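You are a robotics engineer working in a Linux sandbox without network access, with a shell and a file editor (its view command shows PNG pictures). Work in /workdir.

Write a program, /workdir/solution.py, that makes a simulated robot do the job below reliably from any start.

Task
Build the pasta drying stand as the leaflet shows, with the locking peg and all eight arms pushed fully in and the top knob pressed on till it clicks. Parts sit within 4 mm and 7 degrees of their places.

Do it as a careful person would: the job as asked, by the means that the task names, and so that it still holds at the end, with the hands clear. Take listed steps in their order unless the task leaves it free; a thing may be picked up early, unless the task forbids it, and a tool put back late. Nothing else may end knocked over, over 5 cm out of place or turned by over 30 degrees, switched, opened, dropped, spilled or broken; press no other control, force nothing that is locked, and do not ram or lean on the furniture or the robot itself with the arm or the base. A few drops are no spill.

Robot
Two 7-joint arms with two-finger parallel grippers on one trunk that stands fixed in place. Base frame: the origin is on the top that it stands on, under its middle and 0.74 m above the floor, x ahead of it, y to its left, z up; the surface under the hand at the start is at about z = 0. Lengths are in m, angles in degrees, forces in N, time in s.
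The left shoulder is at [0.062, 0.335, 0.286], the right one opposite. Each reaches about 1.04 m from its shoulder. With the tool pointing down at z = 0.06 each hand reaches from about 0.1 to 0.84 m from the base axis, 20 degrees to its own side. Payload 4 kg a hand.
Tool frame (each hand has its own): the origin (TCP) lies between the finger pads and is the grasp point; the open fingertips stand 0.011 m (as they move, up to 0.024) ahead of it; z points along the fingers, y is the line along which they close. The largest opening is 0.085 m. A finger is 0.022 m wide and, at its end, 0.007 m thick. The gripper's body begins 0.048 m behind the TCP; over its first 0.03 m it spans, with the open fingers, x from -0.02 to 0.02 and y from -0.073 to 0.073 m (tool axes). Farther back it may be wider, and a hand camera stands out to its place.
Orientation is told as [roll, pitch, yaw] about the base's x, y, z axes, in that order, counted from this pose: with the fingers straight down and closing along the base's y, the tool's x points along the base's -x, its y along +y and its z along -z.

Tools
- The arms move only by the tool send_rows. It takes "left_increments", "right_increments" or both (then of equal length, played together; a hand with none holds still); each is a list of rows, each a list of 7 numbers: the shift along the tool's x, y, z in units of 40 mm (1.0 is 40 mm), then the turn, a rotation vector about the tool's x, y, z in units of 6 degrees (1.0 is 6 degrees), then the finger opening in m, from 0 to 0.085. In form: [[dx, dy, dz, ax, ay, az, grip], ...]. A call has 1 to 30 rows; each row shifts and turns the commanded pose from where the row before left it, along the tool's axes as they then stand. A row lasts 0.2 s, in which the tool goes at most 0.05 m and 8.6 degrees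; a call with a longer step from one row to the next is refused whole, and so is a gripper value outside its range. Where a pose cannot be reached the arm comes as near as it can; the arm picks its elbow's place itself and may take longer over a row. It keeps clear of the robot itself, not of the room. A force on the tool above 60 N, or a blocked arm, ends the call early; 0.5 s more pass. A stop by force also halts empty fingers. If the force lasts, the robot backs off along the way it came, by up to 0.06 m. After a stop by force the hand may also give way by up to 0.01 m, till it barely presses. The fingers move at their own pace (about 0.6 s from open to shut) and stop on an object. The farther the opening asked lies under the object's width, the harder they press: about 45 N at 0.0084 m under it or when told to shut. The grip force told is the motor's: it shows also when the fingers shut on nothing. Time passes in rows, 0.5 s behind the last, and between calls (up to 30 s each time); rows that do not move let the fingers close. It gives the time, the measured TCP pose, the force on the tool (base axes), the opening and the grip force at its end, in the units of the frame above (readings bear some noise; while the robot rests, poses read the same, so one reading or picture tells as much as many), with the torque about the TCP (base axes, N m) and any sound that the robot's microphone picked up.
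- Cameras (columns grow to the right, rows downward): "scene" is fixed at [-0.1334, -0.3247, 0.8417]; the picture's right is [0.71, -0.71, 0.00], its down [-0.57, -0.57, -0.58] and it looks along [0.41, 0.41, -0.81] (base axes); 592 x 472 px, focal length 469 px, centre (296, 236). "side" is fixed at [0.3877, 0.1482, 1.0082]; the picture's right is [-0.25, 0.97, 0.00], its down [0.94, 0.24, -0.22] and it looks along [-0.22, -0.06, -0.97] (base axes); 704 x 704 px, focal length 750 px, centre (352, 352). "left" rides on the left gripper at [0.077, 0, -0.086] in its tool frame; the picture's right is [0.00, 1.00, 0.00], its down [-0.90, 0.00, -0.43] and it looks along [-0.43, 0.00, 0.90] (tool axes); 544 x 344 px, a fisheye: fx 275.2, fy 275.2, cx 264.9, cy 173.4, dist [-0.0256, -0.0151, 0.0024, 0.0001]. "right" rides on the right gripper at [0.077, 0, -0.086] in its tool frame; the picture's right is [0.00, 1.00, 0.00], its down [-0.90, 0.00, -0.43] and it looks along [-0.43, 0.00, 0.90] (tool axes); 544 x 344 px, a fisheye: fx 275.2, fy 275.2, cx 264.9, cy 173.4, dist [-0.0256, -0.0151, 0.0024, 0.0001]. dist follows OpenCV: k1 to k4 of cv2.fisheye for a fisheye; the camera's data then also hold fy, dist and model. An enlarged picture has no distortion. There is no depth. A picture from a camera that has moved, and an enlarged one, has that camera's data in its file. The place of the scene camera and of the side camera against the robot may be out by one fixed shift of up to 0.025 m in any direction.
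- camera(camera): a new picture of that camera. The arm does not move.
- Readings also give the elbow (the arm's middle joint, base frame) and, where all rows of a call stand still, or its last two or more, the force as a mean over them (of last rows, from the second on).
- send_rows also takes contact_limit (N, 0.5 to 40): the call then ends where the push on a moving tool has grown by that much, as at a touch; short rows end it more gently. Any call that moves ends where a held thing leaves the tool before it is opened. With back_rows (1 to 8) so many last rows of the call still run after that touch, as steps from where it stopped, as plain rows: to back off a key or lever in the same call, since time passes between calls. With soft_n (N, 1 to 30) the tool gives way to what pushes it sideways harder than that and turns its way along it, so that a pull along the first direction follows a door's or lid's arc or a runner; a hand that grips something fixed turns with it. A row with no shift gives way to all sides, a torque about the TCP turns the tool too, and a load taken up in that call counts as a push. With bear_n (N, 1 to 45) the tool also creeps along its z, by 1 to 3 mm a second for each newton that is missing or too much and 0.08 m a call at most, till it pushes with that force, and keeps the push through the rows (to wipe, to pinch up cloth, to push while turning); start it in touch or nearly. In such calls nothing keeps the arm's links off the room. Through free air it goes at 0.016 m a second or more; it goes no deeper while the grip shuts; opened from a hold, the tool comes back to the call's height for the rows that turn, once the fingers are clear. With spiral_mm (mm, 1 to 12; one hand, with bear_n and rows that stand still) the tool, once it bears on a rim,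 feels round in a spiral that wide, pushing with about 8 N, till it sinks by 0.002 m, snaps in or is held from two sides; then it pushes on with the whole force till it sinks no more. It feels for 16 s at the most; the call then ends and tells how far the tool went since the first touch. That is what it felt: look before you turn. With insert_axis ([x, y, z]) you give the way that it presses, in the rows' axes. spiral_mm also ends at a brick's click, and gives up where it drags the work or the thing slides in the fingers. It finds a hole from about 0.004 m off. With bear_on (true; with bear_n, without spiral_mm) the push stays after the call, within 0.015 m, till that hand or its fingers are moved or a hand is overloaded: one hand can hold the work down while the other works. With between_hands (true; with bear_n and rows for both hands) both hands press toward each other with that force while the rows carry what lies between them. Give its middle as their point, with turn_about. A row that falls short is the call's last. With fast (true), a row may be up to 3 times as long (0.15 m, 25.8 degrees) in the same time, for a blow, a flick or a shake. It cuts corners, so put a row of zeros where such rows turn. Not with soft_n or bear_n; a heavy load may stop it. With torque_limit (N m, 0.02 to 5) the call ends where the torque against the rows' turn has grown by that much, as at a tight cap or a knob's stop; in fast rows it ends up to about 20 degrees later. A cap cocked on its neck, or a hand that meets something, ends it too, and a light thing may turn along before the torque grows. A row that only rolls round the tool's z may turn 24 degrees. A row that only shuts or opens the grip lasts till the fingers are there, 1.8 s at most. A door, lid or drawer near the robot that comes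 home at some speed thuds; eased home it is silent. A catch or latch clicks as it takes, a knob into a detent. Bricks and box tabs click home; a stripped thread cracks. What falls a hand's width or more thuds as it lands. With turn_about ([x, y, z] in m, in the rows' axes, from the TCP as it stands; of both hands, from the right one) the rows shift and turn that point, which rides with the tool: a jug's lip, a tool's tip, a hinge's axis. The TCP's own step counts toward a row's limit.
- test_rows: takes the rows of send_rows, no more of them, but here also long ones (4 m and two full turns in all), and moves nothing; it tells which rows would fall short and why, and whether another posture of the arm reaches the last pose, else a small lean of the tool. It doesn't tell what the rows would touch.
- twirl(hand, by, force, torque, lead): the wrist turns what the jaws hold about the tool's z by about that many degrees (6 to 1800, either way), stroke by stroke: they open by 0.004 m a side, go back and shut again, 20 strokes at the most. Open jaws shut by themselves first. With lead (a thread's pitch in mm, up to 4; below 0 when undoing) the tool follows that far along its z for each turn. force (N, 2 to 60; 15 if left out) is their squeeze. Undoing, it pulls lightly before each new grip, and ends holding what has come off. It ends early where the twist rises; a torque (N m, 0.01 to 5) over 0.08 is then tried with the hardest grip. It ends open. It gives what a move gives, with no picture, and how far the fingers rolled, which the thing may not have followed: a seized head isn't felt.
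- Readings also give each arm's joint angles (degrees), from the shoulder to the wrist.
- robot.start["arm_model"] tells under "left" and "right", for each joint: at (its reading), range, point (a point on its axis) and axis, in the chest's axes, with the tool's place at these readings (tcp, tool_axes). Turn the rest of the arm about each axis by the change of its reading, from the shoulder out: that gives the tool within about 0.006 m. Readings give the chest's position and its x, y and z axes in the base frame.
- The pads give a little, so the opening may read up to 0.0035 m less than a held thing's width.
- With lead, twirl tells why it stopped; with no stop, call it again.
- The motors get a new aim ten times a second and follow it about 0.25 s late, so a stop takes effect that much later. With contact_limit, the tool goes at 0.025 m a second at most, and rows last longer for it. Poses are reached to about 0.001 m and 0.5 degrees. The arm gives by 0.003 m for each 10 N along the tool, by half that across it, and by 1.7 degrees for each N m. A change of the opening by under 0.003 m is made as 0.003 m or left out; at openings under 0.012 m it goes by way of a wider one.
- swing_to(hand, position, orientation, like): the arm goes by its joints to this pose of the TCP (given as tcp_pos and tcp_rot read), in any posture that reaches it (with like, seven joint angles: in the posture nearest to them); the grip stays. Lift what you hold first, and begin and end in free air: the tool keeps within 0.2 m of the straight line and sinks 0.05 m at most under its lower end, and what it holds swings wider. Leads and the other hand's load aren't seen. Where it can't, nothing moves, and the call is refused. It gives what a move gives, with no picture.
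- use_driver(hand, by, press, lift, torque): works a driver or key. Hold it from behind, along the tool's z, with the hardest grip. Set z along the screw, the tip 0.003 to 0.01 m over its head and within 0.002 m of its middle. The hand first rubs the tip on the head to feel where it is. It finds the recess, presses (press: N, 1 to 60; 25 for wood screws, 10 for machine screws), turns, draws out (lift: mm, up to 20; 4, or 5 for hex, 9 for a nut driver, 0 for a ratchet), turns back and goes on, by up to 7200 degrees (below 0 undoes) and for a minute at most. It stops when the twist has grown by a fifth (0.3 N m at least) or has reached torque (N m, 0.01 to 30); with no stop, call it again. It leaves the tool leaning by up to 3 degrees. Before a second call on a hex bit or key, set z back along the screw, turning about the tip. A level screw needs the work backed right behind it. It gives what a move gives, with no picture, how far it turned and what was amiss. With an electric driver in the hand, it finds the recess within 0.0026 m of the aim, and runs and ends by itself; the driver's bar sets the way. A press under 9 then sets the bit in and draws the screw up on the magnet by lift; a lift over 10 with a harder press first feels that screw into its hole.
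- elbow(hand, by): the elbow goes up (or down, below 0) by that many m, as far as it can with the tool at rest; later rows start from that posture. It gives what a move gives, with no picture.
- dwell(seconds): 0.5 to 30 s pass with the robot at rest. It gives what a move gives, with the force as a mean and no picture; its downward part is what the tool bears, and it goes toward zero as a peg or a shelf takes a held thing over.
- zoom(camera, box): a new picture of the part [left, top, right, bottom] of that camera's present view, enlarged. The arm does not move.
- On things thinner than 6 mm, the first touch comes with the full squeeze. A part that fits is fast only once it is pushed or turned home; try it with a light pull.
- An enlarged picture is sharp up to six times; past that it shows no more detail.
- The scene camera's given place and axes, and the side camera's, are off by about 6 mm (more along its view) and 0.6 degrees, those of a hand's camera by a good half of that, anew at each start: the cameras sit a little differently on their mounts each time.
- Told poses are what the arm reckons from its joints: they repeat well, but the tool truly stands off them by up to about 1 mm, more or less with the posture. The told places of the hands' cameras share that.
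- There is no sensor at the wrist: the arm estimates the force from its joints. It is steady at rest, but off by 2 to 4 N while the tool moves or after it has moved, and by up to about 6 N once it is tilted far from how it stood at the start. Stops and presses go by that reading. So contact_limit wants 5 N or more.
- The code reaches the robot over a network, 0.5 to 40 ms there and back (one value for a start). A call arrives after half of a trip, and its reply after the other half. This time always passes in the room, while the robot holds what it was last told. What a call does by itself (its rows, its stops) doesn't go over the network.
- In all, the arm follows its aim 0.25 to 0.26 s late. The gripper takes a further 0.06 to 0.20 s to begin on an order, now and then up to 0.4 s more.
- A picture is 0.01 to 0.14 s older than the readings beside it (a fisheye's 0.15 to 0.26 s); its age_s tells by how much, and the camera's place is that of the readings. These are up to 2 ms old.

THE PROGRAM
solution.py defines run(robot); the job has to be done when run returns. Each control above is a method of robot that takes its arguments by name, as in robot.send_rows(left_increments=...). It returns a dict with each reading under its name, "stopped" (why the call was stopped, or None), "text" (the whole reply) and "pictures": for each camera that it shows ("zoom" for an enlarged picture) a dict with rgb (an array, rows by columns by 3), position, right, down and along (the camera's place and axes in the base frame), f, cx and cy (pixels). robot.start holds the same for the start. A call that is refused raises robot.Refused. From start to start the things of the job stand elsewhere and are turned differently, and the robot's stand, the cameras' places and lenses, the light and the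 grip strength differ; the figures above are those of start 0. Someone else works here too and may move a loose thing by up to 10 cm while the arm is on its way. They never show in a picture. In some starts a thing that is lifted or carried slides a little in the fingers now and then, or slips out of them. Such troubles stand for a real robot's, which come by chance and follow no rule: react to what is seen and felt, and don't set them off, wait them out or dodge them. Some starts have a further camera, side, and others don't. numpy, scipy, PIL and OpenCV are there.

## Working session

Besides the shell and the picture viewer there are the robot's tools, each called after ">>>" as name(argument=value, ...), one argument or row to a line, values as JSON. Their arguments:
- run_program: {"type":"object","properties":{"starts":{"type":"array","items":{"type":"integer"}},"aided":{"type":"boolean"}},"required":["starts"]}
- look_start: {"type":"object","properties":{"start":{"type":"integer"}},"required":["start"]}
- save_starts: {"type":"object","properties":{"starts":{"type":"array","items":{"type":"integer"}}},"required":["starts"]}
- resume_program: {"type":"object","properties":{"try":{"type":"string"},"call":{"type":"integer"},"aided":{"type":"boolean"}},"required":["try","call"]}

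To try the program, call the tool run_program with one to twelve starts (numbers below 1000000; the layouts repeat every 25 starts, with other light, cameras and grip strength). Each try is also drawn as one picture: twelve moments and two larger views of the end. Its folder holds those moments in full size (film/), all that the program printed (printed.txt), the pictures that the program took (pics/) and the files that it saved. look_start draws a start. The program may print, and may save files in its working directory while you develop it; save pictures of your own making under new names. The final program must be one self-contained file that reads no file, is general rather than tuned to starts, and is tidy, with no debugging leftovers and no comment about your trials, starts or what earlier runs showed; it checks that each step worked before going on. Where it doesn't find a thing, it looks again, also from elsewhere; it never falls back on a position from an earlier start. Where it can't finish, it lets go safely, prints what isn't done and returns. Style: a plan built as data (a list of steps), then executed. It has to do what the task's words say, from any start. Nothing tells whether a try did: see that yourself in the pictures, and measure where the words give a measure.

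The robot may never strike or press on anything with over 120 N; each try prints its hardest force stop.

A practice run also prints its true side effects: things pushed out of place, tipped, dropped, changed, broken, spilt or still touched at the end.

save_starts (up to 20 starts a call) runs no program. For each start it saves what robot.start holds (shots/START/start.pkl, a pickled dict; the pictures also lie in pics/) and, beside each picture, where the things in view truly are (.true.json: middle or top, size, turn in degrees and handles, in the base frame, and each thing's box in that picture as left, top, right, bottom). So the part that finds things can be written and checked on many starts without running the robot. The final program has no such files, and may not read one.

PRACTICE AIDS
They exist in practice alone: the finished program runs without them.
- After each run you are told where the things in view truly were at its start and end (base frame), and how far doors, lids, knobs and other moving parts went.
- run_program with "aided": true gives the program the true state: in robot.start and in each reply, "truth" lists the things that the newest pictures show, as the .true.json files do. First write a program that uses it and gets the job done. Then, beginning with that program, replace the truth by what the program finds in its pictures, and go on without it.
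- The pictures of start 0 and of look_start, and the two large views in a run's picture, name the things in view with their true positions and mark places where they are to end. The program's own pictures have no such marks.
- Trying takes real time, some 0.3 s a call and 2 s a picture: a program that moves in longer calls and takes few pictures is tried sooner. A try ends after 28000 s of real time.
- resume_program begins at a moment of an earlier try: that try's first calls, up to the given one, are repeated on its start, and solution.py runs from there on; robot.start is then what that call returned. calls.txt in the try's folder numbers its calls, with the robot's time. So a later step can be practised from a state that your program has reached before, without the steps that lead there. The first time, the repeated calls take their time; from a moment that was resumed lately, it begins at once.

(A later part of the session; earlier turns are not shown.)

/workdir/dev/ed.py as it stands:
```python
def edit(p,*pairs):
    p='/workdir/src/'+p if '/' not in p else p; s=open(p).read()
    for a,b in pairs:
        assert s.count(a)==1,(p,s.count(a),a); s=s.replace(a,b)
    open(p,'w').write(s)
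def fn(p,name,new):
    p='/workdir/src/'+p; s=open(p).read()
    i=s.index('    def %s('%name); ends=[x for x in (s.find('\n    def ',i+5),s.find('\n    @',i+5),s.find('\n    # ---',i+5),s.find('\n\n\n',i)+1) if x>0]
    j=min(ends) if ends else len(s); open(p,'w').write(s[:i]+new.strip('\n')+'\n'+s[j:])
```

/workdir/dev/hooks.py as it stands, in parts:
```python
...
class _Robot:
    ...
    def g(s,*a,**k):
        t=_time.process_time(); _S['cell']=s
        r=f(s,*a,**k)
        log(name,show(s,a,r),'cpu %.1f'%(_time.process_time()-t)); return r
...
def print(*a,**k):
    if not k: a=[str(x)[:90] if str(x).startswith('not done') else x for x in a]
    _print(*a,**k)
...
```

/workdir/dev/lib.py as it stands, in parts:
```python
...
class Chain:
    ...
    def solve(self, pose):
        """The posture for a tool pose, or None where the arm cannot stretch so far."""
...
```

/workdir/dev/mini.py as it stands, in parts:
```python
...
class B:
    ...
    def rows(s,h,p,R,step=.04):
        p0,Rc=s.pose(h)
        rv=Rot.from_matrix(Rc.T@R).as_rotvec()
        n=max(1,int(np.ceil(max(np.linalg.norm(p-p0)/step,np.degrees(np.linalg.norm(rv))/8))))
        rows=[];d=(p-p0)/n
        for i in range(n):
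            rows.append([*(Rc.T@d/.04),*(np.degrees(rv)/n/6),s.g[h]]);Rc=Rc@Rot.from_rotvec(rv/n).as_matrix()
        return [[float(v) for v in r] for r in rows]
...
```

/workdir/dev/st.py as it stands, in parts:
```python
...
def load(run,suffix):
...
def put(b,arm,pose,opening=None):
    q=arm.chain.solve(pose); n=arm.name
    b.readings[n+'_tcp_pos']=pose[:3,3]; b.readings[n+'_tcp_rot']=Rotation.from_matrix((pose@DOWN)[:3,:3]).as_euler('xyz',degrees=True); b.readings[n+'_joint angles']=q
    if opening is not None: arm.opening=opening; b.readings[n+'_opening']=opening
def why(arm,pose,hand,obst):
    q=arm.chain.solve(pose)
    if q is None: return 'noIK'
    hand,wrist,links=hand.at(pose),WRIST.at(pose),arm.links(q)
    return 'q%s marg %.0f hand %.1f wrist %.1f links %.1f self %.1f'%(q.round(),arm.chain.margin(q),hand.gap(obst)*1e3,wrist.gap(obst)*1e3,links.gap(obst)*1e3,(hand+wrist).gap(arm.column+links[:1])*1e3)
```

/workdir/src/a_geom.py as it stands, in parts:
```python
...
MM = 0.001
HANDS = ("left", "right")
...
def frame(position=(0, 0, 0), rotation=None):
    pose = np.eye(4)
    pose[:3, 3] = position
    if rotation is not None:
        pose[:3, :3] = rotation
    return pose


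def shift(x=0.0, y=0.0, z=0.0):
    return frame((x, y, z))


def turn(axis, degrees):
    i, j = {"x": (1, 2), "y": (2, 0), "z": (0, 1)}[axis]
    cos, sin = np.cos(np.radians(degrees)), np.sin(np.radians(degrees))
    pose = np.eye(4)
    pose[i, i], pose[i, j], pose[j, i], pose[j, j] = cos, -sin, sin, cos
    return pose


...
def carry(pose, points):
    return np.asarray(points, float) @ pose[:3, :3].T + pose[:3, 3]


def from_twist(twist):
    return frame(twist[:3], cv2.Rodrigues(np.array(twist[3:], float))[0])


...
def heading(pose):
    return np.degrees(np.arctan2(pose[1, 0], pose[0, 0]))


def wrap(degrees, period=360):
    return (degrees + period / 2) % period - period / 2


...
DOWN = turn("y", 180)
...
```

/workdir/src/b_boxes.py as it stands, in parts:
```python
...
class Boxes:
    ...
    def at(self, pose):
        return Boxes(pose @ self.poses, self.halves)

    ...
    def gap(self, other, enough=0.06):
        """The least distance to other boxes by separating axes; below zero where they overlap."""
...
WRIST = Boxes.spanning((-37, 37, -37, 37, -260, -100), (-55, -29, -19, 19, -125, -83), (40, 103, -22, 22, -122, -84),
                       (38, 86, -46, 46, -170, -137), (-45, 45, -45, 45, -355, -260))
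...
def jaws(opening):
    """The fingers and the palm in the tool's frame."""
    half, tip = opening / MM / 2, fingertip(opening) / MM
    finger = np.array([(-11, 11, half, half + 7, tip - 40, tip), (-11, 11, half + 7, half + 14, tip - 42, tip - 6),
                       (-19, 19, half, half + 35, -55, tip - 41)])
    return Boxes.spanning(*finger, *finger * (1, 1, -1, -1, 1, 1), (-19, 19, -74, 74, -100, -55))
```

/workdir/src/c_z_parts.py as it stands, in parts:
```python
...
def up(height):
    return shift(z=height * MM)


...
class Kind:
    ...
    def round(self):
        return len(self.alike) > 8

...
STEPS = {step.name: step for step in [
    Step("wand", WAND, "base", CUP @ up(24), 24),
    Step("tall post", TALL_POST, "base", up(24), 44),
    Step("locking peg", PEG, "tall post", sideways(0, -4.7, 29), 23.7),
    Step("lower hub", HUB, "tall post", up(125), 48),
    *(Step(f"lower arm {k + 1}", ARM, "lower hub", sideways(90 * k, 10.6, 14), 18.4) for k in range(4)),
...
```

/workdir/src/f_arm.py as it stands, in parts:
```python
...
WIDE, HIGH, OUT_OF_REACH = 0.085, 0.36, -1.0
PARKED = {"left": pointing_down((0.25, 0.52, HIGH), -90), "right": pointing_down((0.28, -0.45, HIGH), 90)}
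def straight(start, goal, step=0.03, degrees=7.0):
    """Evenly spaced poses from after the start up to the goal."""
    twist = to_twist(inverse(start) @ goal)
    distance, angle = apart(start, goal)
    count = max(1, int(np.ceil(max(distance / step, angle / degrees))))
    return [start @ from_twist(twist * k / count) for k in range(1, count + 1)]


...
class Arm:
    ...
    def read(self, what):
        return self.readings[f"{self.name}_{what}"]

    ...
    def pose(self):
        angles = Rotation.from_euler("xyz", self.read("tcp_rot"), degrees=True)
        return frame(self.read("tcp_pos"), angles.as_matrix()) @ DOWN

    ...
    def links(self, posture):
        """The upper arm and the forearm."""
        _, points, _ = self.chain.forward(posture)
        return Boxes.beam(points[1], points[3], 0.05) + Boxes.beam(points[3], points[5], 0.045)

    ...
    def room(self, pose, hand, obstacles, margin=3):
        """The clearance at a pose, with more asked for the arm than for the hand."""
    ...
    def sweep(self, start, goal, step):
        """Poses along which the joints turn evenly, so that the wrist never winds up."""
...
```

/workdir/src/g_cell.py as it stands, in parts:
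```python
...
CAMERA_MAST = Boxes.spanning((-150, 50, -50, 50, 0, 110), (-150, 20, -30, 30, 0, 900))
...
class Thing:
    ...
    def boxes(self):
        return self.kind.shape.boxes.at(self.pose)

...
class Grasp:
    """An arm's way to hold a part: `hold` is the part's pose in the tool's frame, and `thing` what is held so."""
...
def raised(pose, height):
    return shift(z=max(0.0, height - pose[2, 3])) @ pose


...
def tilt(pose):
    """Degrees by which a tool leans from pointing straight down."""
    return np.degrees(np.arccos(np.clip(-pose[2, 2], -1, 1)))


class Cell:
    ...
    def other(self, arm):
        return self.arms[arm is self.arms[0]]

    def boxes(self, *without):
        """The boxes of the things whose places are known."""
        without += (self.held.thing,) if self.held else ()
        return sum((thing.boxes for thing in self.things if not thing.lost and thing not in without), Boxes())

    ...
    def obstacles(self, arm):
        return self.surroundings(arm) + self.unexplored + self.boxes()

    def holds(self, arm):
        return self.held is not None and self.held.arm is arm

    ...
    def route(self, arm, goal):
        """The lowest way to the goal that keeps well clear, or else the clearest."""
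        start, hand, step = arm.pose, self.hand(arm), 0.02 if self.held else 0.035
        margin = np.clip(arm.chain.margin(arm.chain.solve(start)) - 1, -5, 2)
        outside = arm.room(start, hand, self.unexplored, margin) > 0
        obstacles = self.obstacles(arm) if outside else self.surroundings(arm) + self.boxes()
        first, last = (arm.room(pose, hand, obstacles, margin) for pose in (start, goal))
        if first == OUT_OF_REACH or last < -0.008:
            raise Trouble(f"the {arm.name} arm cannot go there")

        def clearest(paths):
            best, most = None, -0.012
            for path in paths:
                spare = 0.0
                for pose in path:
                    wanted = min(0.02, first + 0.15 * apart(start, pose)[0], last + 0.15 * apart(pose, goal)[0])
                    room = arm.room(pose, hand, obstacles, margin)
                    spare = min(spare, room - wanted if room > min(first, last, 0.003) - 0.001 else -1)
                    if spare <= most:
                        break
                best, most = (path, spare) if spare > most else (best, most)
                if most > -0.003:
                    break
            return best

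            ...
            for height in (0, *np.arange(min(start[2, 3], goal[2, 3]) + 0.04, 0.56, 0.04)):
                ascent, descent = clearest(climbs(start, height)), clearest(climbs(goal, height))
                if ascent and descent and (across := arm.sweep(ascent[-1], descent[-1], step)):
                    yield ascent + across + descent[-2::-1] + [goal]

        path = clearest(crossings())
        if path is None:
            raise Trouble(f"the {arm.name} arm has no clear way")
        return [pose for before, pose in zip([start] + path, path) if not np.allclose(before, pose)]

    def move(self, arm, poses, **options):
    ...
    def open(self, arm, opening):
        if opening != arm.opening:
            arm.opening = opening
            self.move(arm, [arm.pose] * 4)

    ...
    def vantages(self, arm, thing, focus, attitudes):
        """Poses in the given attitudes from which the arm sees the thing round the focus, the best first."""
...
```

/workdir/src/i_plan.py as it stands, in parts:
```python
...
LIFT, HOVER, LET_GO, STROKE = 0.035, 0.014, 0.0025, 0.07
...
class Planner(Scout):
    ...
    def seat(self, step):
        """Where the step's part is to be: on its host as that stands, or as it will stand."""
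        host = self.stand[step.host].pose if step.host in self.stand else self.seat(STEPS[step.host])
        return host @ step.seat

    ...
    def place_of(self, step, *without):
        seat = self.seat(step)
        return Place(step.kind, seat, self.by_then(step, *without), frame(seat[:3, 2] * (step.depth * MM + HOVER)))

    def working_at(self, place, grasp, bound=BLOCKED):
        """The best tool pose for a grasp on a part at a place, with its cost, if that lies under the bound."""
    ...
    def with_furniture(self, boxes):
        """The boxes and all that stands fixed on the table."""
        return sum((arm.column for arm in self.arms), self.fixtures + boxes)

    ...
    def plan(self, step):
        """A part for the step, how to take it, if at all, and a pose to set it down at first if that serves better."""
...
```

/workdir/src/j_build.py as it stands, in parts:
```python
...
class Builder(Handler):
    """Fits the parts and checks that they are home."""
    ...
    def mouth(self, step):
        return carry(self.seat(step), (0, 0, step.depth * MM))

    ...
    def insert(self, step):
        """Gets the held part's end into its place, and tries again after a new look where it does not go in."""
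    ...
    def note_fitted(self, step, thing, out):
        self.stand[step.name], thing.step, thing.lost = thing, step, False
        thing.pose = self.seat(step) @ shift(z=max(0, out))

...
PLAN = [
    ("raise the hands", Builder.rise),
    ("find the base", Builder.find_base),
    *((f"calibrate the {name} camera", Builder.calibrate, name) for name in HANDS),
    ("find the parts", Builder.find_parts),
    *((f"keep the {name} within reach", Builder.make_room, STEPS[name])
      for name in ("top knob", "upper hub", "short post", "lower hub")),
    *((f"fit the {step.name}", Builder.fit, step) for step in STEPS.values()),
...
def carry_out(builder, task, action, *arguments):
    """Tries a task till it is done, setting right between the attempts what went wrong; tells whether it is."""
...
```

View /workdir/runs/033_start28/film.png

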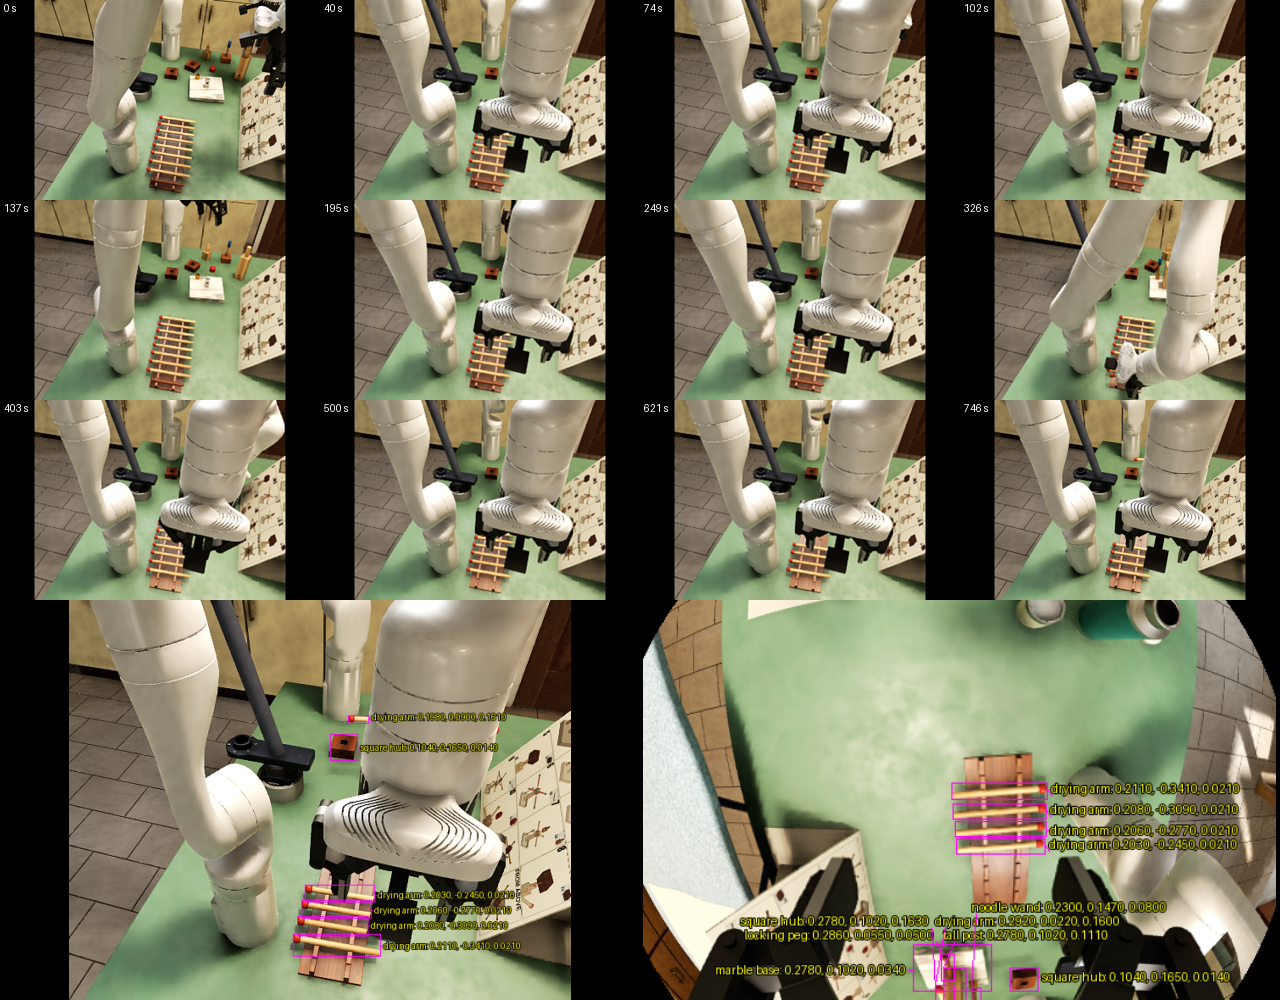

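```bash
cd /workdir && cat dev/st.py; cat dev/again.py; cat /tmp/calls.py; python3 /tmp/calls.py 033_start28 365 380
```

```text
from base import *
class _F:
    Refused=Exception
def load(run,suffix):
    d=pickle.load(open(sorted(glob.glob(f'/workdir/runs/{run}/state_*_{suffix}.pkl'))[0],'rb'))
    st=d['start']; st['pictures']={k:dict(p,rgb=np.zeros(p['rgb'],np.uint8)) for k,p in st['pictures'].items()}; r=_F(); r.start=st
    b=Builder(r); b.readings.update(d['readings']); b.unexplored=Boxes()
    for a,m,o in zip(b.arms,d['mounts'],d['openings']): a.mount,a.opening=m,o
    b.things=[Thing(KINDS[n],p,l,STEPS.get(m),STEPS.get(s)) for n,p,l,m,s in d['things']]
    b.fixtures+=BEHIND_LEAFLET.at(shift(next(t for t in b.things if t.kind is LEAFLET).pose[0,3]))
    b.stand={'base':b.things[0],**{n:t for n in STEPS for t in b.things if t.step is STEPS[n]}}
    return b
def put(b,arm,pose,opening=None):
    q=arm.chain.solve(pose); n=arm.name
    b.readings[n+'_tcp_pos']=pose[:3,3]; b.readings[n+'_tcp_rot']=Rotation.from_matrix((pose@DOWN)[:3,:3]).as_euler('xyz',degrees=True); b.readings[n+'_joint angles']=q
    if opening is not None: arm.opening=opening; b.readings[n+'_opening']=opening
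def why(arm,pose,hand,obst):
    q=arm.chain.solve(pose)
    if q is None: return 'noIK'
    hand,wrist,links=hand.at(pose),WRIST.at(pose),arm.links(q)
    return 'q%s marg %.0f hand %.1f wrist %.1f links %.1f self %.1f'%(q.round(),arm.chain.margin(q),hand.gap(obst)*1e3,wrist.gap(obst)*1e3,links.gap(obst)*1e3,(hand+wrist).gap(arm.column+links[:1])*1e3)
# runs the present solution.py (dev build) on the recorded replies of a run; prints route margins
import sys; sys.path.insert(0,'/workdir/dev')
from replay import *
run='/workdir/runs/'+sys.argv[1]; d='/tmp/rp_'+sys.argv[1]; os.makedirs(d,exist_ok=True); os.chdir(d)
m=types.ModuleType('sol'); sys.modules['sol']=m; g=m.__dict__; exec(compile(open('/workdir/solution.py').read(),'sol','exec'),g)
R=[]; route=g['Cell'].route
def r(s,arm,goal):
    h,o=s.hand(arm),s.surroundings(arm)+s.boxes(); p=route(s,arm,goal)
    R.append((g['_S']['n'],*(round(arm.room(x,h,o,-5)*1e3,1) for x in(arm.pose,goal)),round(min(arm.room(x,h,o,-5) for x in p+[goal])*1e3,1),round(arm.chain.margin(arm.chain.solve(arm.pose))))); return p
g['Cell'].route=r
g['run'](Fake(run)); R=np.array(R)
for k,n in((1,'first'),(2,'last'),(3,'path'),(4,'margin')): print(n,R[np.argsort(R[:,k])[:5]][:,[0,k]].tolist())
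import pickle,sys,numpy as np
f=open(f'runs/{sys.argv[1]}/replies.pkl','rb'); st=pickle.load(f); n=0; a,b=map(int,sys.argv[2:4])
while n<b:
    name,kw,r=pickle.load(f); n+=1
    if n<a or isinstance(r,str): continue
    if name in('zoom','camera'): print(n,name); continue
    h='left' if 'left_increments' in kw or kw.get('hand')=='left' else 'right'
    print(n,name,h,len(kw.get(h+'_increments',[])),r[h+'_tcp_pos'],r[h+'_tcp_rot'],'q',np.round(r[h+'_joint angles']).astype(int).tolist(),'F',r[h+'_wrist_force'],r['stopped'] or '',r.get('heard',''))
365 zoom
366 zoom
367 send_rows right 4 [0.2608, 0.0975, 0.279] [-0.7, 14.7, -171.3] q [53, 21, -28, 90, 25, 67, -80] F [0.1, 2.6, 1.0]  
368 send_rows right 16 [0.1043, 0.165, 0.0882] [-0.2, 0.0, -86.6] q [59, 48, -44, 92, 39, 56, -23] F [-0.1, 1.1, 0.9]  
369 zoom
370 send_rows right 5 [0.104, 0.1661, 0.0627] [0.2, 0.0, -86.1] q [60, 51, -43, 93, 42, 54, -25] F [-0.8, 1.3, 1.9]  
371 send_rows right 8 [0.104, 0.1646, 0.028] [0.3, 0.0, -86.1] q [61, 53, -41, 95, 44, 49, -27] F [-0.8, 1.0, -1.7]  
372 send_rows right 4 [0.1039, 0.1647, 0.0283] [0.0, 0.0, -86.1] q [61, 53, -41, 95, 44, 49, -26] F [-0.1, 1.4, 0.0]  
373 send_rows right 7 [0.1039, 0.165, 0.0638] [0.0, 0.0, -86.1] q [60, 50, -43, 94, 41, 53, -24] F [1.3, 1.2, -1.5]  
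374 send_rows right 19 [0.1043, 0.1649, 0.0283] [0.1, -0.1, -86.1] q [61, 53, -40, 95, 44, 49, -26] F [0.0, 0.2, 0.3]  
375 send_rows right 4 [0.1042, 0.1649, 0.0273] [0.1, -0.1, -86.1] q [61, 53, -40, 95, 44, 49, -26] F [-0.5, 0.0, -0.4]  
376 send_rows right 6 [0.105, 0.1649, 0.0876] [0.1, 0.0, -86.1] q [59, 48, -45, 92, 39, 56, -23] F [-1.5, 1.5, 0.7]  
377 send_rows left 1 [0.2495, 0.5201, 0.3604] [0.1, 0.1, -89.8] q [13, -12, 47, 104, 9, 84, -57] F [-0.4, -1.1, -0.3]  
378 send_rows right 10 [0.1041, 0.1645, 0.3612] [0.0, 0.0, -86.1] q [59, 34, -54, 62, 27, 96, -10] F [-2.2, 2.0, -0.8]  
379 swing_to left 0 [0.2503, 0.5197, 0.3601] [0.1, 0.2, -89.7] q [-42, -6, 2, 102, 0, 84, -46] F [0.1, -0.1, 1.0]  
380 swing_to right 0 [0.28, -0.45, 0.36] [0.0, 0.0, 89.9] q [-27, -9, 2, 104, 0, 84, -62] F [1.0, 2.7, 0.0]  
```

```bash
cd /workdir && cat > /tmp/t1.py <<'EOF'
import sys; sys.path.insert(0,'/workdir/dev')
from st import *
b=load('033_start28','fit_upper_hub'); step=STEPS['upper hub']
thing,ch,so=b.plan(step); arm=ch.grasp.arm
put(b,arm,shift(z=LIFT)@ch.tool,0.0); b.readings[arm.name+'_opening']=0.058
b.held=Grasp(arm,ch.grasp.grip,ch.grasp.hold,thing); thing.pose=arm.pose@b.held.hold
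hand=b.hand(arm); ob=b.obstacles(arm)
for z in np.arange(0,0.5,0.03):
    p=shift(z=z)@arm.pose
    print('%.2f'%p[2,3],'%.1f'%(arm.room(p,hand,ob)*1e3),why(arm,p,hand,ob), '| mast %.1f park %.1f'%(arm.links(arm.chain.solve(p)).gap(CAMERA_MAST)*1e3, (hand+WRIST).at(p).gap(b.parking[b.other(arm)])*1e3) if arm.chain.solve(p) is not None else '')
tool=b.working_at(b.place_of(step),b.held).tool
print(tool[:3,3],heading(tool),tilt(tool))
V=b.vantages(arm,b.stand[step.host],b.mouth(step),[tool])
for v in V[:3]:
    print('goal',v[:3,3],why(arm,v,hand,ob))
    for h in (.3,.34,.38,.42,.46):
        a,c=raised(arm.pose,h),raised(v,h); s=arm.sweep(a,c,.02)
        if s: print(h,[round(arm.room(p,hand,ob,2)*1e3) for p in s])
EOF
python3 /tmp/t1.py
```

```text
0.06 6.1 q[85. 42.  0. 95. -0. 44.  9.] marg 34 hand 35.0 wrist 12.1 links 22.7 self 60.0 | mast 22.7 park 12.1
0.09 6.1 q[85. 39.  0. 93. -0. 48.  9.] marg 38 hand 42.4 wrist 12.1 links 22.7 self 60.0 | mast 22.7 park 12.1
0.12 6.1 q[85. 36.  0. 92. -0. 52.  9.] marg 42 hand 42.4 wrist 12.1 links 22.7 self 60.0 | mast 22.7 park 12.1
0.15 5.6 q[85. 34.  0. 90. -0. 57.  9.] marg 47 hand 49.2 wrist 11.6 links 22.7 self 60.0 | mast 22.7 park 11.6
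0.18 4.6 q[85. 32.  0. 87.  0. 61.  9.] marg 51 hand 49.2 wrist 10.6 links 22.7 self 60.0 | mast 22.7 park 10.6
0.21 2.5 q[85. 30.  0. 84.  0. 66.  9.] marg 51 hand 49.3 wrist 8.5 links 25.8 self 60.0 | mast 25.8 park 8.5
0.24 2.3 q[85. 28.  0. 81.  0. 71.  9.] marg 46 hand 49.4 wrist 8.3 links 25.6 self 60.0 | mast 25.6 park 8.3
0.27 2.3 q[85. 27.  0. 77.  0. 76.  9.] marg 41 hand 60.0 wrist 8.3 links 25.5 self 60.0 | mast 25.5 park 8.3
0.30 2.3 q[85. 26.  0. 73.  0. 81.  9.] marg 36 hand 60.0 wrist 8.3 links 25.4 self 60.0 | mast 25.4 park 8.3
0.33 2.3 q[85. 26.  0. 68.  0. 86.  9.] marg 31 hand 60.0 wrist 8.3 links 25.4 self 60.0 | mast 25.4 park 8.3
0.36 2.3 q[85. 26.  0. 63.  0. 91.  9.] marg 26 hand 60.0 wrist 8.3 links 25.4 self 60.0 | mast 25.4 park 8.3
0.39 2.3 q[85. 26.  0. 57.  0. 97.  9.] marg 20 hand 60.0 wrist 8.3 links 25.4 self 60.0 | mast 25.4 park 8.3
0.42 2.3 q[ 85.  27.   0.  50.   0. 103.   9.] marg 14 hand 60.0 wrist 8.3 links 25.5 self 60.0 | mast 25.5 park 8.3
0.45 2.3 q[ 85.  29.   0.  42.   0. 110.   9.] marg 7 hand 60.0 wrist 8.3 links 25.6 self 60.0 | mast 25.6 park 8.3
0.48 -1000.0 q[ 85.  31.   0.  31.   0. 118.   9.] marg -1 hand 60.0 wrist 8.3 links 22.7 self 60.0 | mast 22.7 park 8.3
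0.51 -1000.0 noIK 
0.54 -1000.0 noIK 
[0.28 0.1  0.25] 143.186930541744 0.06483272913433794
goal [0.31 0.08 0.33] q[58. 23.  0. 73. -0. 84. 85.] marg 33 hand 39.0 wrist 60.0 links 60.0 self 60.0
0.3 [14, 26, 37, 48, 48, 45, 31, 25, 27, 29, 31, 33, 35, 37, 39]
0.34 [14, 26, 37, 48, 48, 48, 48, 48, 48, 48, 48, 48, 48, 48, 48]
0.38 [14, 26, 37, 48, 48, 48, 48, 48, 48, 48, 48, 48, 48, 48, 48]
0.42 [14, 26, 37, 48, 48, 48, 48, 48, 48, 48, 48, 48, 48, 48, 48]
0.46 [14, 26, 37, 48, 48, 48, 48, 48, 48, 48, 48, 48, 48, 48, 48]
goal [0.33 0.1  0.33] q[58. 28.  0. 66. -0. 86. 85.] marg 31 hand 39.0 wrist 60.0 links 60.0 self 60.0
0.3 [13, 24, 34, 44, 48, 45, 36, 27, 27, 29, 31, 33, 35, 37, 39]
0.34 [13, 24, 34, 44, 48, 48, 48, 48, 48, 48, 48, 48, 48, 48, 48]
0.38 [13, 24, 34, 44, 48, 48, 48, 48, 48, 48, 48, 48, 48, 48, 48]
0.42 [13, 24, 34, 44, 48, 48, 48, 48, 48, 48, 48, 48, 48, 48, 48]
0.46 [13, 24, 34, 44, 48, 48, 48, 48, 48, 48, 48, 48, 48, 48, 48]
goal [0.29 0.05 0.33] q[59. 19.  0. 79. -0. 82. 85.] marg 35 hand 39.0 wrist 60.0 links 60.0 self 60.0
0.3 [15, 28, 39, 48, 48, 43, 32, 26, 28, 30, 32, 34, 35, 37, 39]
0.34 [15, 28, 39, 48, 48, 48, 48, 48, 48, 48, 48, 48, 48, 48, 48]
0.38 [15, 28, 39, 48, 48, 48, 48, 48, 48, 48, 48, 48, 48, 48, 48]
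0.42 [15, 28, 39, 48, 48, 48, 48, 48, 48, 48, 48, 48, 48, 48, 48]
0.46 [15, 28, 39, 48, 48, 48, 48, 48, 48, 48, 48, 48, 48, 48, 48]
```

```bash
cd /workdir && python3 - <<'EOF'
from PIL import Image, ImageDraw
import json
names=['424_zoom','437_left','445_zoom','447_zoom','467_zoom','469_zoom','490_zoom','493_zoom','521_zoom','525_zoom','513_left','516_left']
W=Image.new('RGB',(4*380,3*380))
for k,n in enumerate(names):
    im=Image.open(f'runs/032_start28/pics/{n}.png').convert('RGB'); im.thumbnail((380,380)); ImageDraw.Draw(im).text((4,4),n,fill=(255,255,0)); W.paste(im,((k%4)*380,(k//4)*380))
    j=json.load(open(f'runs/032_start28/pics/{n}.json')); print(n,j.get('position'),j.get('along'))
W.save('/tmp/a.png')
EOF
```

```text
424_zoom [0.0271, 0.16, 0.1733] [0.4333, 0.025, -0.901]
437_left [0.2747, 0.2255, 0.4524] [-0.1791, -0.2977, -0.9377]
445_zoom [0.1001, 0.1758, 0.2499] [0.2171, -0.372, -0.9025]
447_zoom [0.0902, 0.0504, 0.2999] [0.2748, 0.3283, -0.9037]
467_zoom [0.1774, 0.0283, 0.2497] [-0.2165, 0.3738, -0.9019]
469_zoom [0.0687, 0.0515, 0.2491] [0.4269, 0.0788, -0.9008]
490_zoom [0.0748, 0.1688, 0.2502] [0.4285, -0.0044, -0.9035]
493_zoom [0.1384, 0.2087, 0.2493] [-0.1494, -0.3994, -0.9045]
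521_zoom [0.0868, 0.0206, 0.2433] [0.0004, -0.0081, -1.0]
525_zoom [0.1518, 0.1332, 0.3601] [0.0034, 0.0045, -1.0]
513_left [0.2739, 0.1964, 0.4516] [-0.1759, -0.3006, -0.9374]
516_left [0.1707, 0.1372, 0.4514] [0.3493, -0.0031, -0.937]
```

View /tmp/a.png

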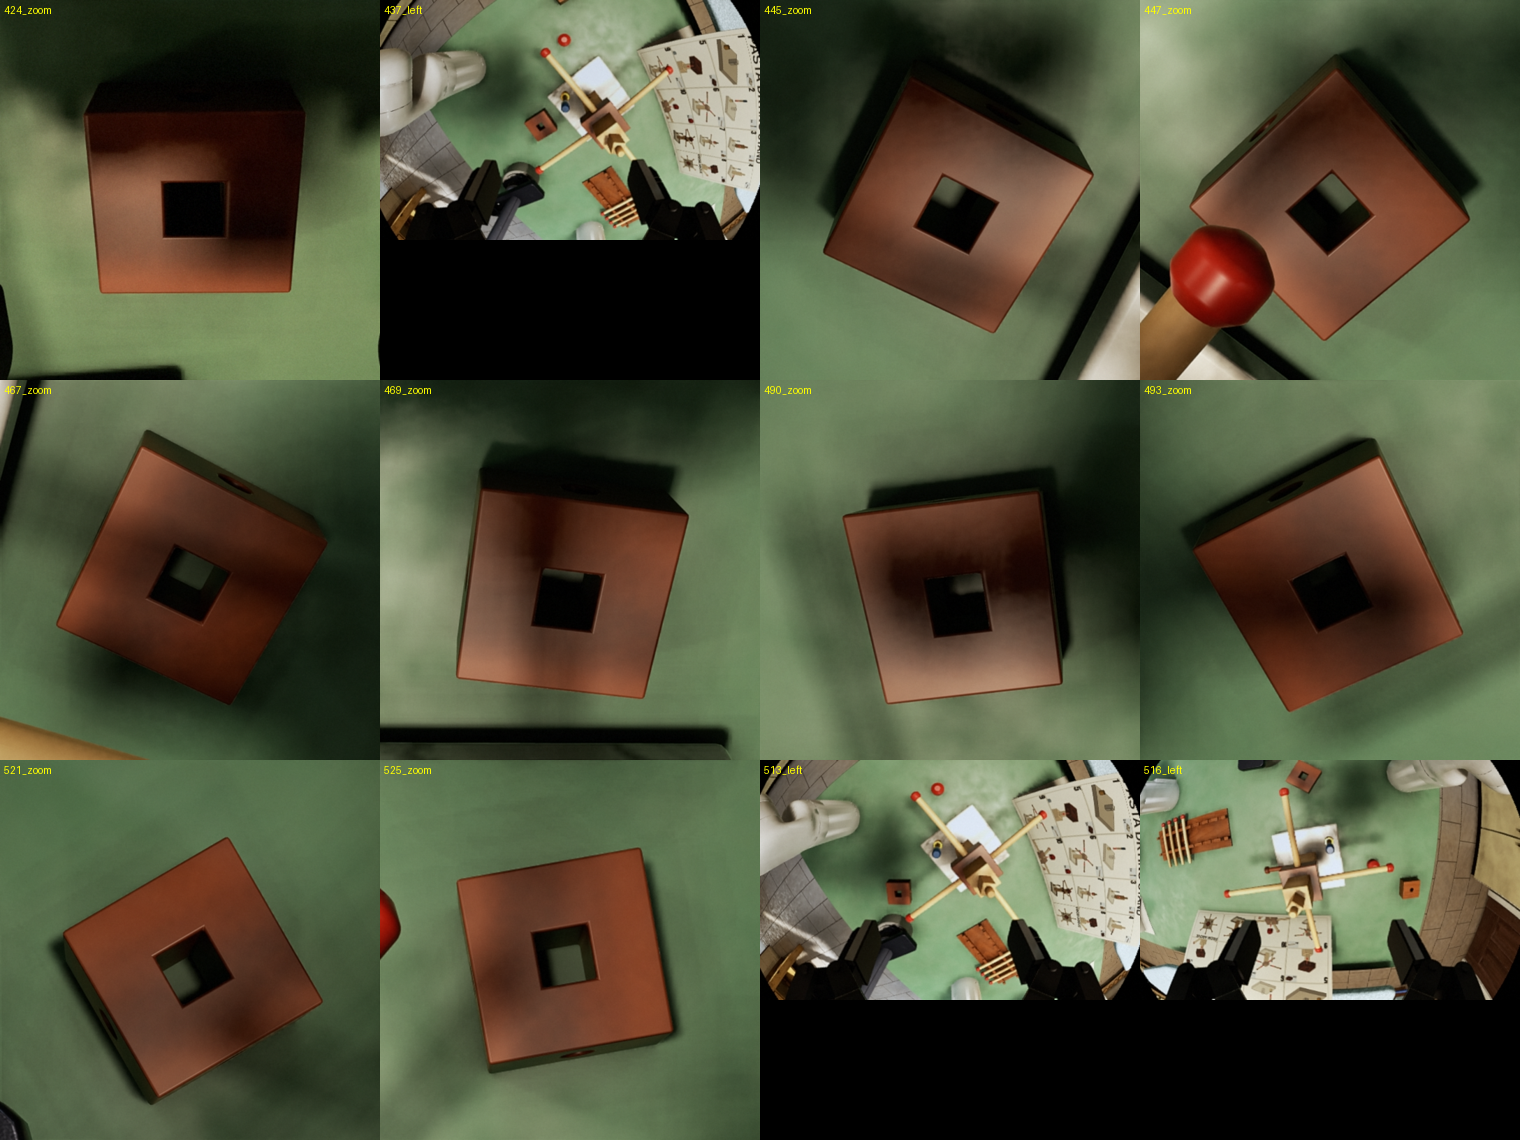

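```bash
cd /workdir && cat dev/base.py; ls runs/*/state_*keep_top* | awk -F/ '{print $2}' | tr '\n' ' '; echo; ls runs/*/state_*fit_wand* | awk -F/ '{print $2}' | tr '\n' ' '; ls shots 2>/dev/null | tr '\n' ' '
```

```text
import sys,pickle,glob,time,os; sys.path.insert(0,'/workdir/dev')
for _f in sorted(glob.glob('/workdir/src/*.py')): exec(compile(open(_f).read(),_f,'exec'))
from m import sheet
np.set_printoptions(precision=2,suppress=True,linewidth=170)
KN={'marble base':BASE,'tall post':TALL_POST,'short post':SHORT_POST,'square hub':HUB,'top knob':KNOB,'noodle wand':WAND,'drying arm':ARM,'locking peg':PEG}
def true_pose(t):
    k=KN[t['name']]; x,y,z=t['centre']
    if k in(ARM,PEG): return standing(x,y,t['yaw'])@lying(20.5,70.5 if k is ARM else 52)
    return standing(x,y,t['yaw'],.006 if k is WAND else 0)
def survey(s):
    out,tr=pickle.load(open(glob.glob(f'/workdir/runs/015_start{s}/survey.pkl')[0],'rb')); V=[]
    for o in out:
        cov=Boxes(o['cover'],o['halves'])+Boxes(o['cover2'],o['halves2']); own=0 if o['hand']=='left' else len(o['cover'])
        cov=cov[[i for i in range(len(cov.halves)) if i not in range(own+7,own+12)]]
        v=View(o['pic'],o['tool']@o['mount'],cov); v.tag=o['tag']; v.hand=o['hand']; v.tool=o['tool']; v.mount=o['mount']; V.append(v)
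    return V,[(KN[t['name']],true_pose(t)) for t in tr if t['name'] in KN]
STARTS=(2,3,4,7,26,30,31,34)
def draw(v,items,scale=1,col=(255,255,0)):
    im=cv2.resize(v.rgb[:,:,::-1],None,fx=scale,fy=scale,interpolation=cv2.INTER_CUBIC)
    for sh,p in items:
        pts=carry(p,sh.edges(carry(inverse(p),v.eye))[0]); pts=pts[~v.cover.crossed(pts,v.eye).any(0)]
        for u in v.project(pts):
            if np.abs(u).max()<2000: cv2.circle(im,tuple(((u*scale-.5)*16).astype(int).tolist()),14,col,-1,cv2.LINE_AA,4)
    return im
from replay import record
KINDS={k.name:k for k in list(globals().values()) if isinstance(k,Kind)}
def thaw(r):
    vs=[View(dict(rgb=v['rgb'],f=v['f'][0],fy=v['f'][1],cx=v['c'][0],cy=v['c'][1],dist=v['fish'],model='fisheye' if v['fish'] is not None else None),v['pose'],Boxes(*v['cover'])) for v in r['views']]
    sh=KINDS[r['members'][0][0]].shape if len(r['members'])==1 and np.allclose(r['members'][0][1],np.eye(4)) else Shape(members=[(KINDS[n].shape,p) for n,p in r['members']])
    return vs,sh,Boxes(*r['cover'])
def picture(r,k=0,size=None):
    vs,sh,cov=thaw(r); v=vs[k]; im=np.ascontiguousarray(v.rgb[:,:,::-1])
    for p,col in((r['pose'],(255,0,255)),(r['out'],(255,255,0))):
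        pts=carry(p,sh.edges(carry(inverse(p),v.eye))[0]); pts=pts[v.sees(pts,cov)]
        for u in v.project(pts): cv2.circle(im,tuple(((u-.5)*16).astype(int).tolist()),20 if col[1] else 12,col,-1,cv2.LINE_AA,4)
    cv2.putText(im,'%d %s %.2f'%(r['n'],r['members'][-1][0],r['sup']),(4,16),0,.55,(0,255,255),1); return im
020_start7 020_start8 021_start7 021_start8 022_start0 022_start1 022_start10 022_start2 023_start1 023_start10 023_start2 023_start3 024_start4 024_start5 025_start6 026_start6 026_start9 027_start11 027_start12 027_start6 027_start9 031_start11 031_start12 033_start28 033_start29 
020_start7 020_start8 021_start7 021_start8 022_start0 022_start1 022_start10 022_start2 023_start1 023_start10 023_start2 023_start3 024_start4 024_start5 025_start6 026_start6 026_start9 027_start11 027_start12 027_start6 027_start9 030_start9 031_start11 031_start12 033_start28 033_start29 0 1 10 11 12 2 3 4 5 6 7 8 9 
```

```bash
cd /workdir && cat > dev/dry.py <<'EOF'
# geometry-only simulation of the whole job, with perfect sight
from st import *
import builtins, copy
RUNS=dict(enumerate('022_start0 023_start1 023_start2 023_start3 024_start4 024_start5 027_start6 021_start7 021_start8 027_start9 023_start10 027_start11 027_start12'.split()))
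class Mock:
    class Refused(Exception): pass
    def __init__(s): s.width=0; s.calls=0; s.rows=0; s.least=(1,''); s.b=None
    def _set(s,arm,pose,opening):
        b=s.b; old=arm.posture; q=arm.chain.solve(pose); n=arm.name
        if q is None: q=old
        else: q[6]=old[6]+wrap(q[6]-old[6])
        return {n+'_tcp_pos':pose[:3,3].copy(),n+'_tcp_rot':Rotation.from_matrix((pose@DOWN)[:3,:3]).as_euler('xyz',degrees=True),n+'_joint angles':q,n+'_opening':opening,'stopped':None,'heard':'click'}
    def send_rows(s,left_increments=None,right_increments=None,**o):
        arm=s.b.arms[left_increments is None]; rows=left_increments or right_increments; p=arm.pose; s.calls+=1; s.rows+=len(rows)
        for r in rows:
            assert np.linalg.norm(r[:3])*.04<=.05 and np.linalg.norm(r[3:6])*6<=8.6,r
            p=p@from_twist(np.r_[np.array(r[:3])*.04,np.radians(np.array(r[3:6])*6)])
        return s._set(arm,p,max(rows[-1][6],s.width if (s.b.holds(arm) or s.b.taking) else 0))
    def swing_to(s,hand,position,orientation,like):
        arm=s.b.arms[HANDS.index(hand)]; s.calls+=1
        r=s._set(arm,frame(position,Rotation.from_euler('xyz',orientation,degrees=True).as_matrix())@DOWN,arm.opening); r[hand+'_joint angles']=np.array(like); return r
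class Dry(Builder):
    taking=False
    def wide(s,arm): return None
    def zoom(s,*a): return []
    def survey(s,shots): return None
    def whereabouts(s,thing,survey): return [s.true.pop(thing,thing.pose)]
    def refine(s,thing,*a,**k): return thing not in s.true
    def find_cross_hole(s,*a): return True
    def sight(s,arm,step): return True
    def take(s,thing,grasp,tool):
        s.taking=True; s.robot.width=grasp.grip.width*MM
        s.events.append('take:%s'%grasp.arm.name[0])
        try: return Builder.take(s,thing,grasp,tool)
        finally: s.taking=False
    def set_down(s,pose): s.events.append('down'); return Builder.set_down(s,pose)
    def look_over(s,step,arm=None): return 0.0
    def push(s,arm,goal):
        a=arm.pose; Builder.push(s,arm,goal); t=s.raked
        if t is not None and abs((goal-a)[2,3])<1e-4:
            d=(goal-a)[:3,3]
            for f in np.arange(0,1.001,.02):
                pose=s.true.get(t,t.pose)
                if jaws(0.0).at(frame(d*f)@a).gap(t.kind.shape.boxes.at(pose))<0: s.true[t]=frame(d*.02)@pose
    def rake(s,thing,*a):
        s.raked=thing; s.events.append('rake')
        try: return Builder.rake(s,thing,*a)
        finally: s.raked=None
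def dry(run,suffix):
    b=load(run,suffix); b.__class__=Dry; m=Mock(); m.start=b.robot.start; m.b=b; b.robot=m; b.true={}; b.events=[]; b.raked=None
    for a in b.arms: a.robot=m; put(b,a,PARKED[a.name],WIDE)
    return b
MSG=[]
def print(*a,**k):
    if k.pop('real',0): builtins.print(*a,**k,flush=True)
    else: MSG.append(' '.join(map(str,a)))
def teleport(b,step):
    loose=[t for t in b.things if t.kind is step.kind and not t.step]
    t=([t for t in loose if t.meant is step] or sorted([t for t in loose if not t.meant],key=lambda t:np.linalg.norm(t.middle-b.seat(step)[:3,3])))[0]
    b.note_fitted(step,t,0)
def displace(b,thing,g,far=.1):
    others=b.with_furniture(b.boxes(thing))
    for _ in range(200):
        d=turn('z',g.uniform(0,360))[:3,0]*g.uniform(.03,far); p=frame(thing.middle+d)@turn('z',g.uniform(-30,30))@frame(-thing.middle)@thing.pose
        if thing.kind.shape.boxes.at(up(1)@p).gap(others)>.01 and carry(p,thing.kind.shape.middle)[0]>0.02 and abs(p[1,3])<.55: return p
EOF
cat > dev/mc.py <<'EOF'
# mc.py PART_OF/N TRIALS [step names]: the step's part is displaced just before its turn
import sys; sys.path.insert(0,'/workdir/dev')
exec(open('/workdir/dev/dry.py').read())
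part,of=map(int,sys.argv[1].split('/')); trials=[int(x) for x in sys.argv[2].split(',')]; names=sys.argv[3].split(',')
layouts=[int(x) for x in sys.argv[4].split(',')] if len(sys.argv)>4 else list(RUNS)
for L in layouts[part::of]:
    b0=dry(RUNS[L],'keep_top_knob_within_reach'); t0=time.process_time()
    for task in PLAN:
        if task[0].startswith('keep'): carry_out(b0,*task)
    print('L',L,'prep',b0.events,MSG,'%.0fs'%(time.process_time()-t0),real=1)
    snap=[(t.pose,t.meant) for t in b0.things]
    for name in names:
      for k in trials:
        MSG.clear(); b=dry(RUNS[L],'keep_top_knob_within_reach'); step=STEPS[name]
        for t,(p,m) in zip(b.things,snap): t.pose,t.meant=p,m
        for s in itertools.takewhile(lambda s:s is not step,STEPS.values()): teleport(b,s)
        loose=[t for t in b.things if t.kind is step.kind and not t.step]; t=([t for t in loose if t.meant is step] or loose)[0]
        if k: t.pose=displace(b,t,np.random.default_rng([L,k,len(name)]))
        where=(t.middle*1e3).round()[:2]; t0=time.process_time()
        ok=carry_out(b,'fit',Builder.fit,step)
        print('OK  ' if ok else 'FAIL',L,name,k,where,' '.join(b.events),sorted(set(MSG)) or '',len(MSG) or '','%.0fs'%(time.process_time()-t0),real=1)
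EOF
timeout 500 python3 dev/mc.py 0/1 0,1,2,3 "upper hub" 3
```

```text
L 3 prep [] [] 6s
OK   3 upper hub 0 [104. 165.] take:r   5s
OK   3 upper hub 1 [129.  95.] rake take:r   11s
OK   3 upper hub 2 [123. 225.] rake take:r   17s
OK   3 upper hub 3 [105.  99.] rake take:l   20s
```

```bash
cd /workdir && sed -i "s/^class Mock:/RUNS[28]='033_start28'\nclass Mock:/" dev/dry.py && export OMP_NUM_THREADS=1 OPENBLAS_NUM_THREADS=1 && (python3 dev/mc.py 0/2 0,1,2,3,4 "upper hub,short post,top knob" > /tmp/mc0a.txt 2>&1 &) ; (python3 dev/mc.py 1/2 0,1,2,3,4 "upper hub,short post,top knob" > /tmp/mc0b.txt 2>&1 &) ; sleep 560; cat /tmp/mc0a.txt /tmp/mc0b.txt | grep -c OK; cat /tmp/mc0a.txt /tmp/mc0b.txt | grep -v "^OK" 
```

```text
104
L 0 prep ['take:r', 'down', 'take:r', 'down'] [] 13s
fit: no camera can get a view of the short post
fit: the left arm has no clear way
fit: the left arm has no clear way
fit: the left arm has no clear way
fit: the left arm has no clear way
fit: the left arm has no clear way
FAIL 0 top knob 3 [411. 314.] take:l down down down down down   32s
L 2 prep [] [] 6s
fit: there is no way to get at the hub
fit: there is no way to get at the hub
fit: there is no way to get at the hub
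fit: there is no way to get at the hub
fit: there is no way to get at the hub
fit: there is no way to get at the hub
FAIL 2 upper hub 2 [100.  48.] rake rake rake rake rake rake   132s
fit: there is no way to get at the hub
fit: there is no way to get at the hub
fit: there is no way to get at the hub
fit: there is no way to get at the hub
fit: there is no way to get at the hub
fit: there is no way to get at the hub
FAIL 2 upper hub 4 [147. 151.] rake rake rake rake rake rake   251s
L 1 prep ['take:r', 'down'] [] 22s
L 3 prep [] [] 7s
fit: the right arm has no clear way
fit: the right arm has no clear way
fit: the right arm has no clear way
fit: the right arm has no clear way
fit: the right arm has no clear way
fit: the right arm has no clear way
FAIL 3 top knob 2 [199. 231.] rake take:r take:r take:r take:r take:r take:r   35s
L 5 prep [] [] 8s
fit: the right arm has no clear way
fit: the right arm has no clear way
L 7 prep [] [] 8s
fit: the right arm has no clear way
fit: the right arm has no clear way
fit: the right arm has no clear way
L 9 prep [] [] 9s
L 11 prep [] [] 9s
```

```bash
cd /workdir; pgrep -f mc.py; cat /tmp/mc0a.txt /tmp/mc0b.txt | grep -c OK; cat /tmp/mc0a.txt /tmp/mc0b.txt | grep -v "^L " | uniq -c | grep -v "OK .* take:.   [0-9]*s$" | cut -c1-140
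```

```text
204
      1 fit: no camera can get a view of the short post
      5 fit: the left arm has no clear way
      1 FAIL 0 top knob 3 [411. 314.] take:l down down down down down   32s
      6 fit: there is no way to get at the hub
      1 FAIL 2 upper hub 2 [100.  48.] rake rake rake rake rake rake   132s
      6 fit: there is no way to get at the hub
      1 FAIL 2 upper hub 4 [147. 151.] rake rake rake rake rake rake   251s
      3 fit: the right arm has no clear way
      2 fit: the right arm has no clear way
      1 fit: the right arm has no clear way
      1 fit: the left arm has no clear way
      6 fit: the right arm has no clear way
      1 FAIL 3 top knob 2 [199. 231.] rake take:r take:r take:r take:r take:r take:r   35s
      1 fit: the right arm has no clear way
      1 fit: the right arm has no clear way
      1 fit: the right arm has no clear way
      2 fit: the right arm has no clear way
      6 fit: the right arm has no clear way
      1 FAIL 11 top knob 3 [208. 131.] rake rake take:r take:r take:r take:r take:r take:r   148s
      1 fit: no camera can get a view of the tall post
      5 fit: the right arm has no clear way
      1 FAIL 28 short post 2 [223. 334.] take:r down down down down down   30s
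      5 fit: the right arm has no clear way
```

```bash
cd /workdir/dev && cat > /tmp/e2.py <<'EOF'
from ed import edit
edit('g_cell.py', ('''        """The lowest way to the goal that keeps well clear, or else the clearest."""''','''        """The lowest way to the goal that keeps well clear, or else the clearest, in short steps where it is tight."""'''),
('best, most = None, -0.012','best, most = None, -0.025'),
('''        return [pose for before, pose in zip([start] + path, path) if not np.allclose(before, pose)]
''','''        legs = [straight(a, b, 0.008, 3) if arm.room(b, hand, obstacles, margin) < 0.008 else [b]
                for a, b in zip([start] + path, path) if not np.allclose(a, b)]
        return sum(legs, [])
'''))
EOF
PYTHONPATH=. python3 /tmp/e2.py; cd ..; python3 - <<'EOF'
s=open('/workdir/dev/dry.py').read()
s=s.replace("MSG=[]\ndef print(*a,**k):\n    if k.pop('real',0): builtins.print(*a,**k,flush=True)\n    else: MSG.append(' '.join(map(str,a)))\n","MSG=[]\ndef _quiet(*a,**k):\n    if k.pop('real',0): builtins.print(*a,**k,flush=True)\n    else: MSG.append(' '.join(map(str,a)))\nprint=carry_out.__globals__['print']=_quiet\n")
open('/workdir/dev/dry.py','w').write(s)
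EOF
export OMP_NUM_THREADS=1 OPENBLAS_NUM_THREADS=1
(python3 dev/mc.py 0/1 3 "top knob" 0,11;  python3 dev/mc.py 0/1 0,2 "short post,upper hub" 28 ) > /tmp/x1.txt 2>&1 &
python3 dev/mc.py 0/1 2 "top knob" 3; wait; cat /tmp/x1.txt
```

```text
L 3 prep [] [] 9s
OK   3 top knob 2 [199. 231.] rake take:r   23s
L 0 prep ['take:r', 'down', 'take:r', 'down'] [] 18s
OK   0 top knob 3 [411. 314.] take:l   9s
L 11 prep [] [] 10s
OK   11 top knob 3 [208. 131.] rake rake take:r   151s
L 28 prep [] [] 9s
OK   28 short post 0 [247. 353.] take:r   2s
OK   28 short post 2 [223. 334.] take:r   10s
OK   28 upper hub 0 [104. 164.] take:r   7s
OK   28 upper hub 2 [ 71. 200.] take:r   4s
```

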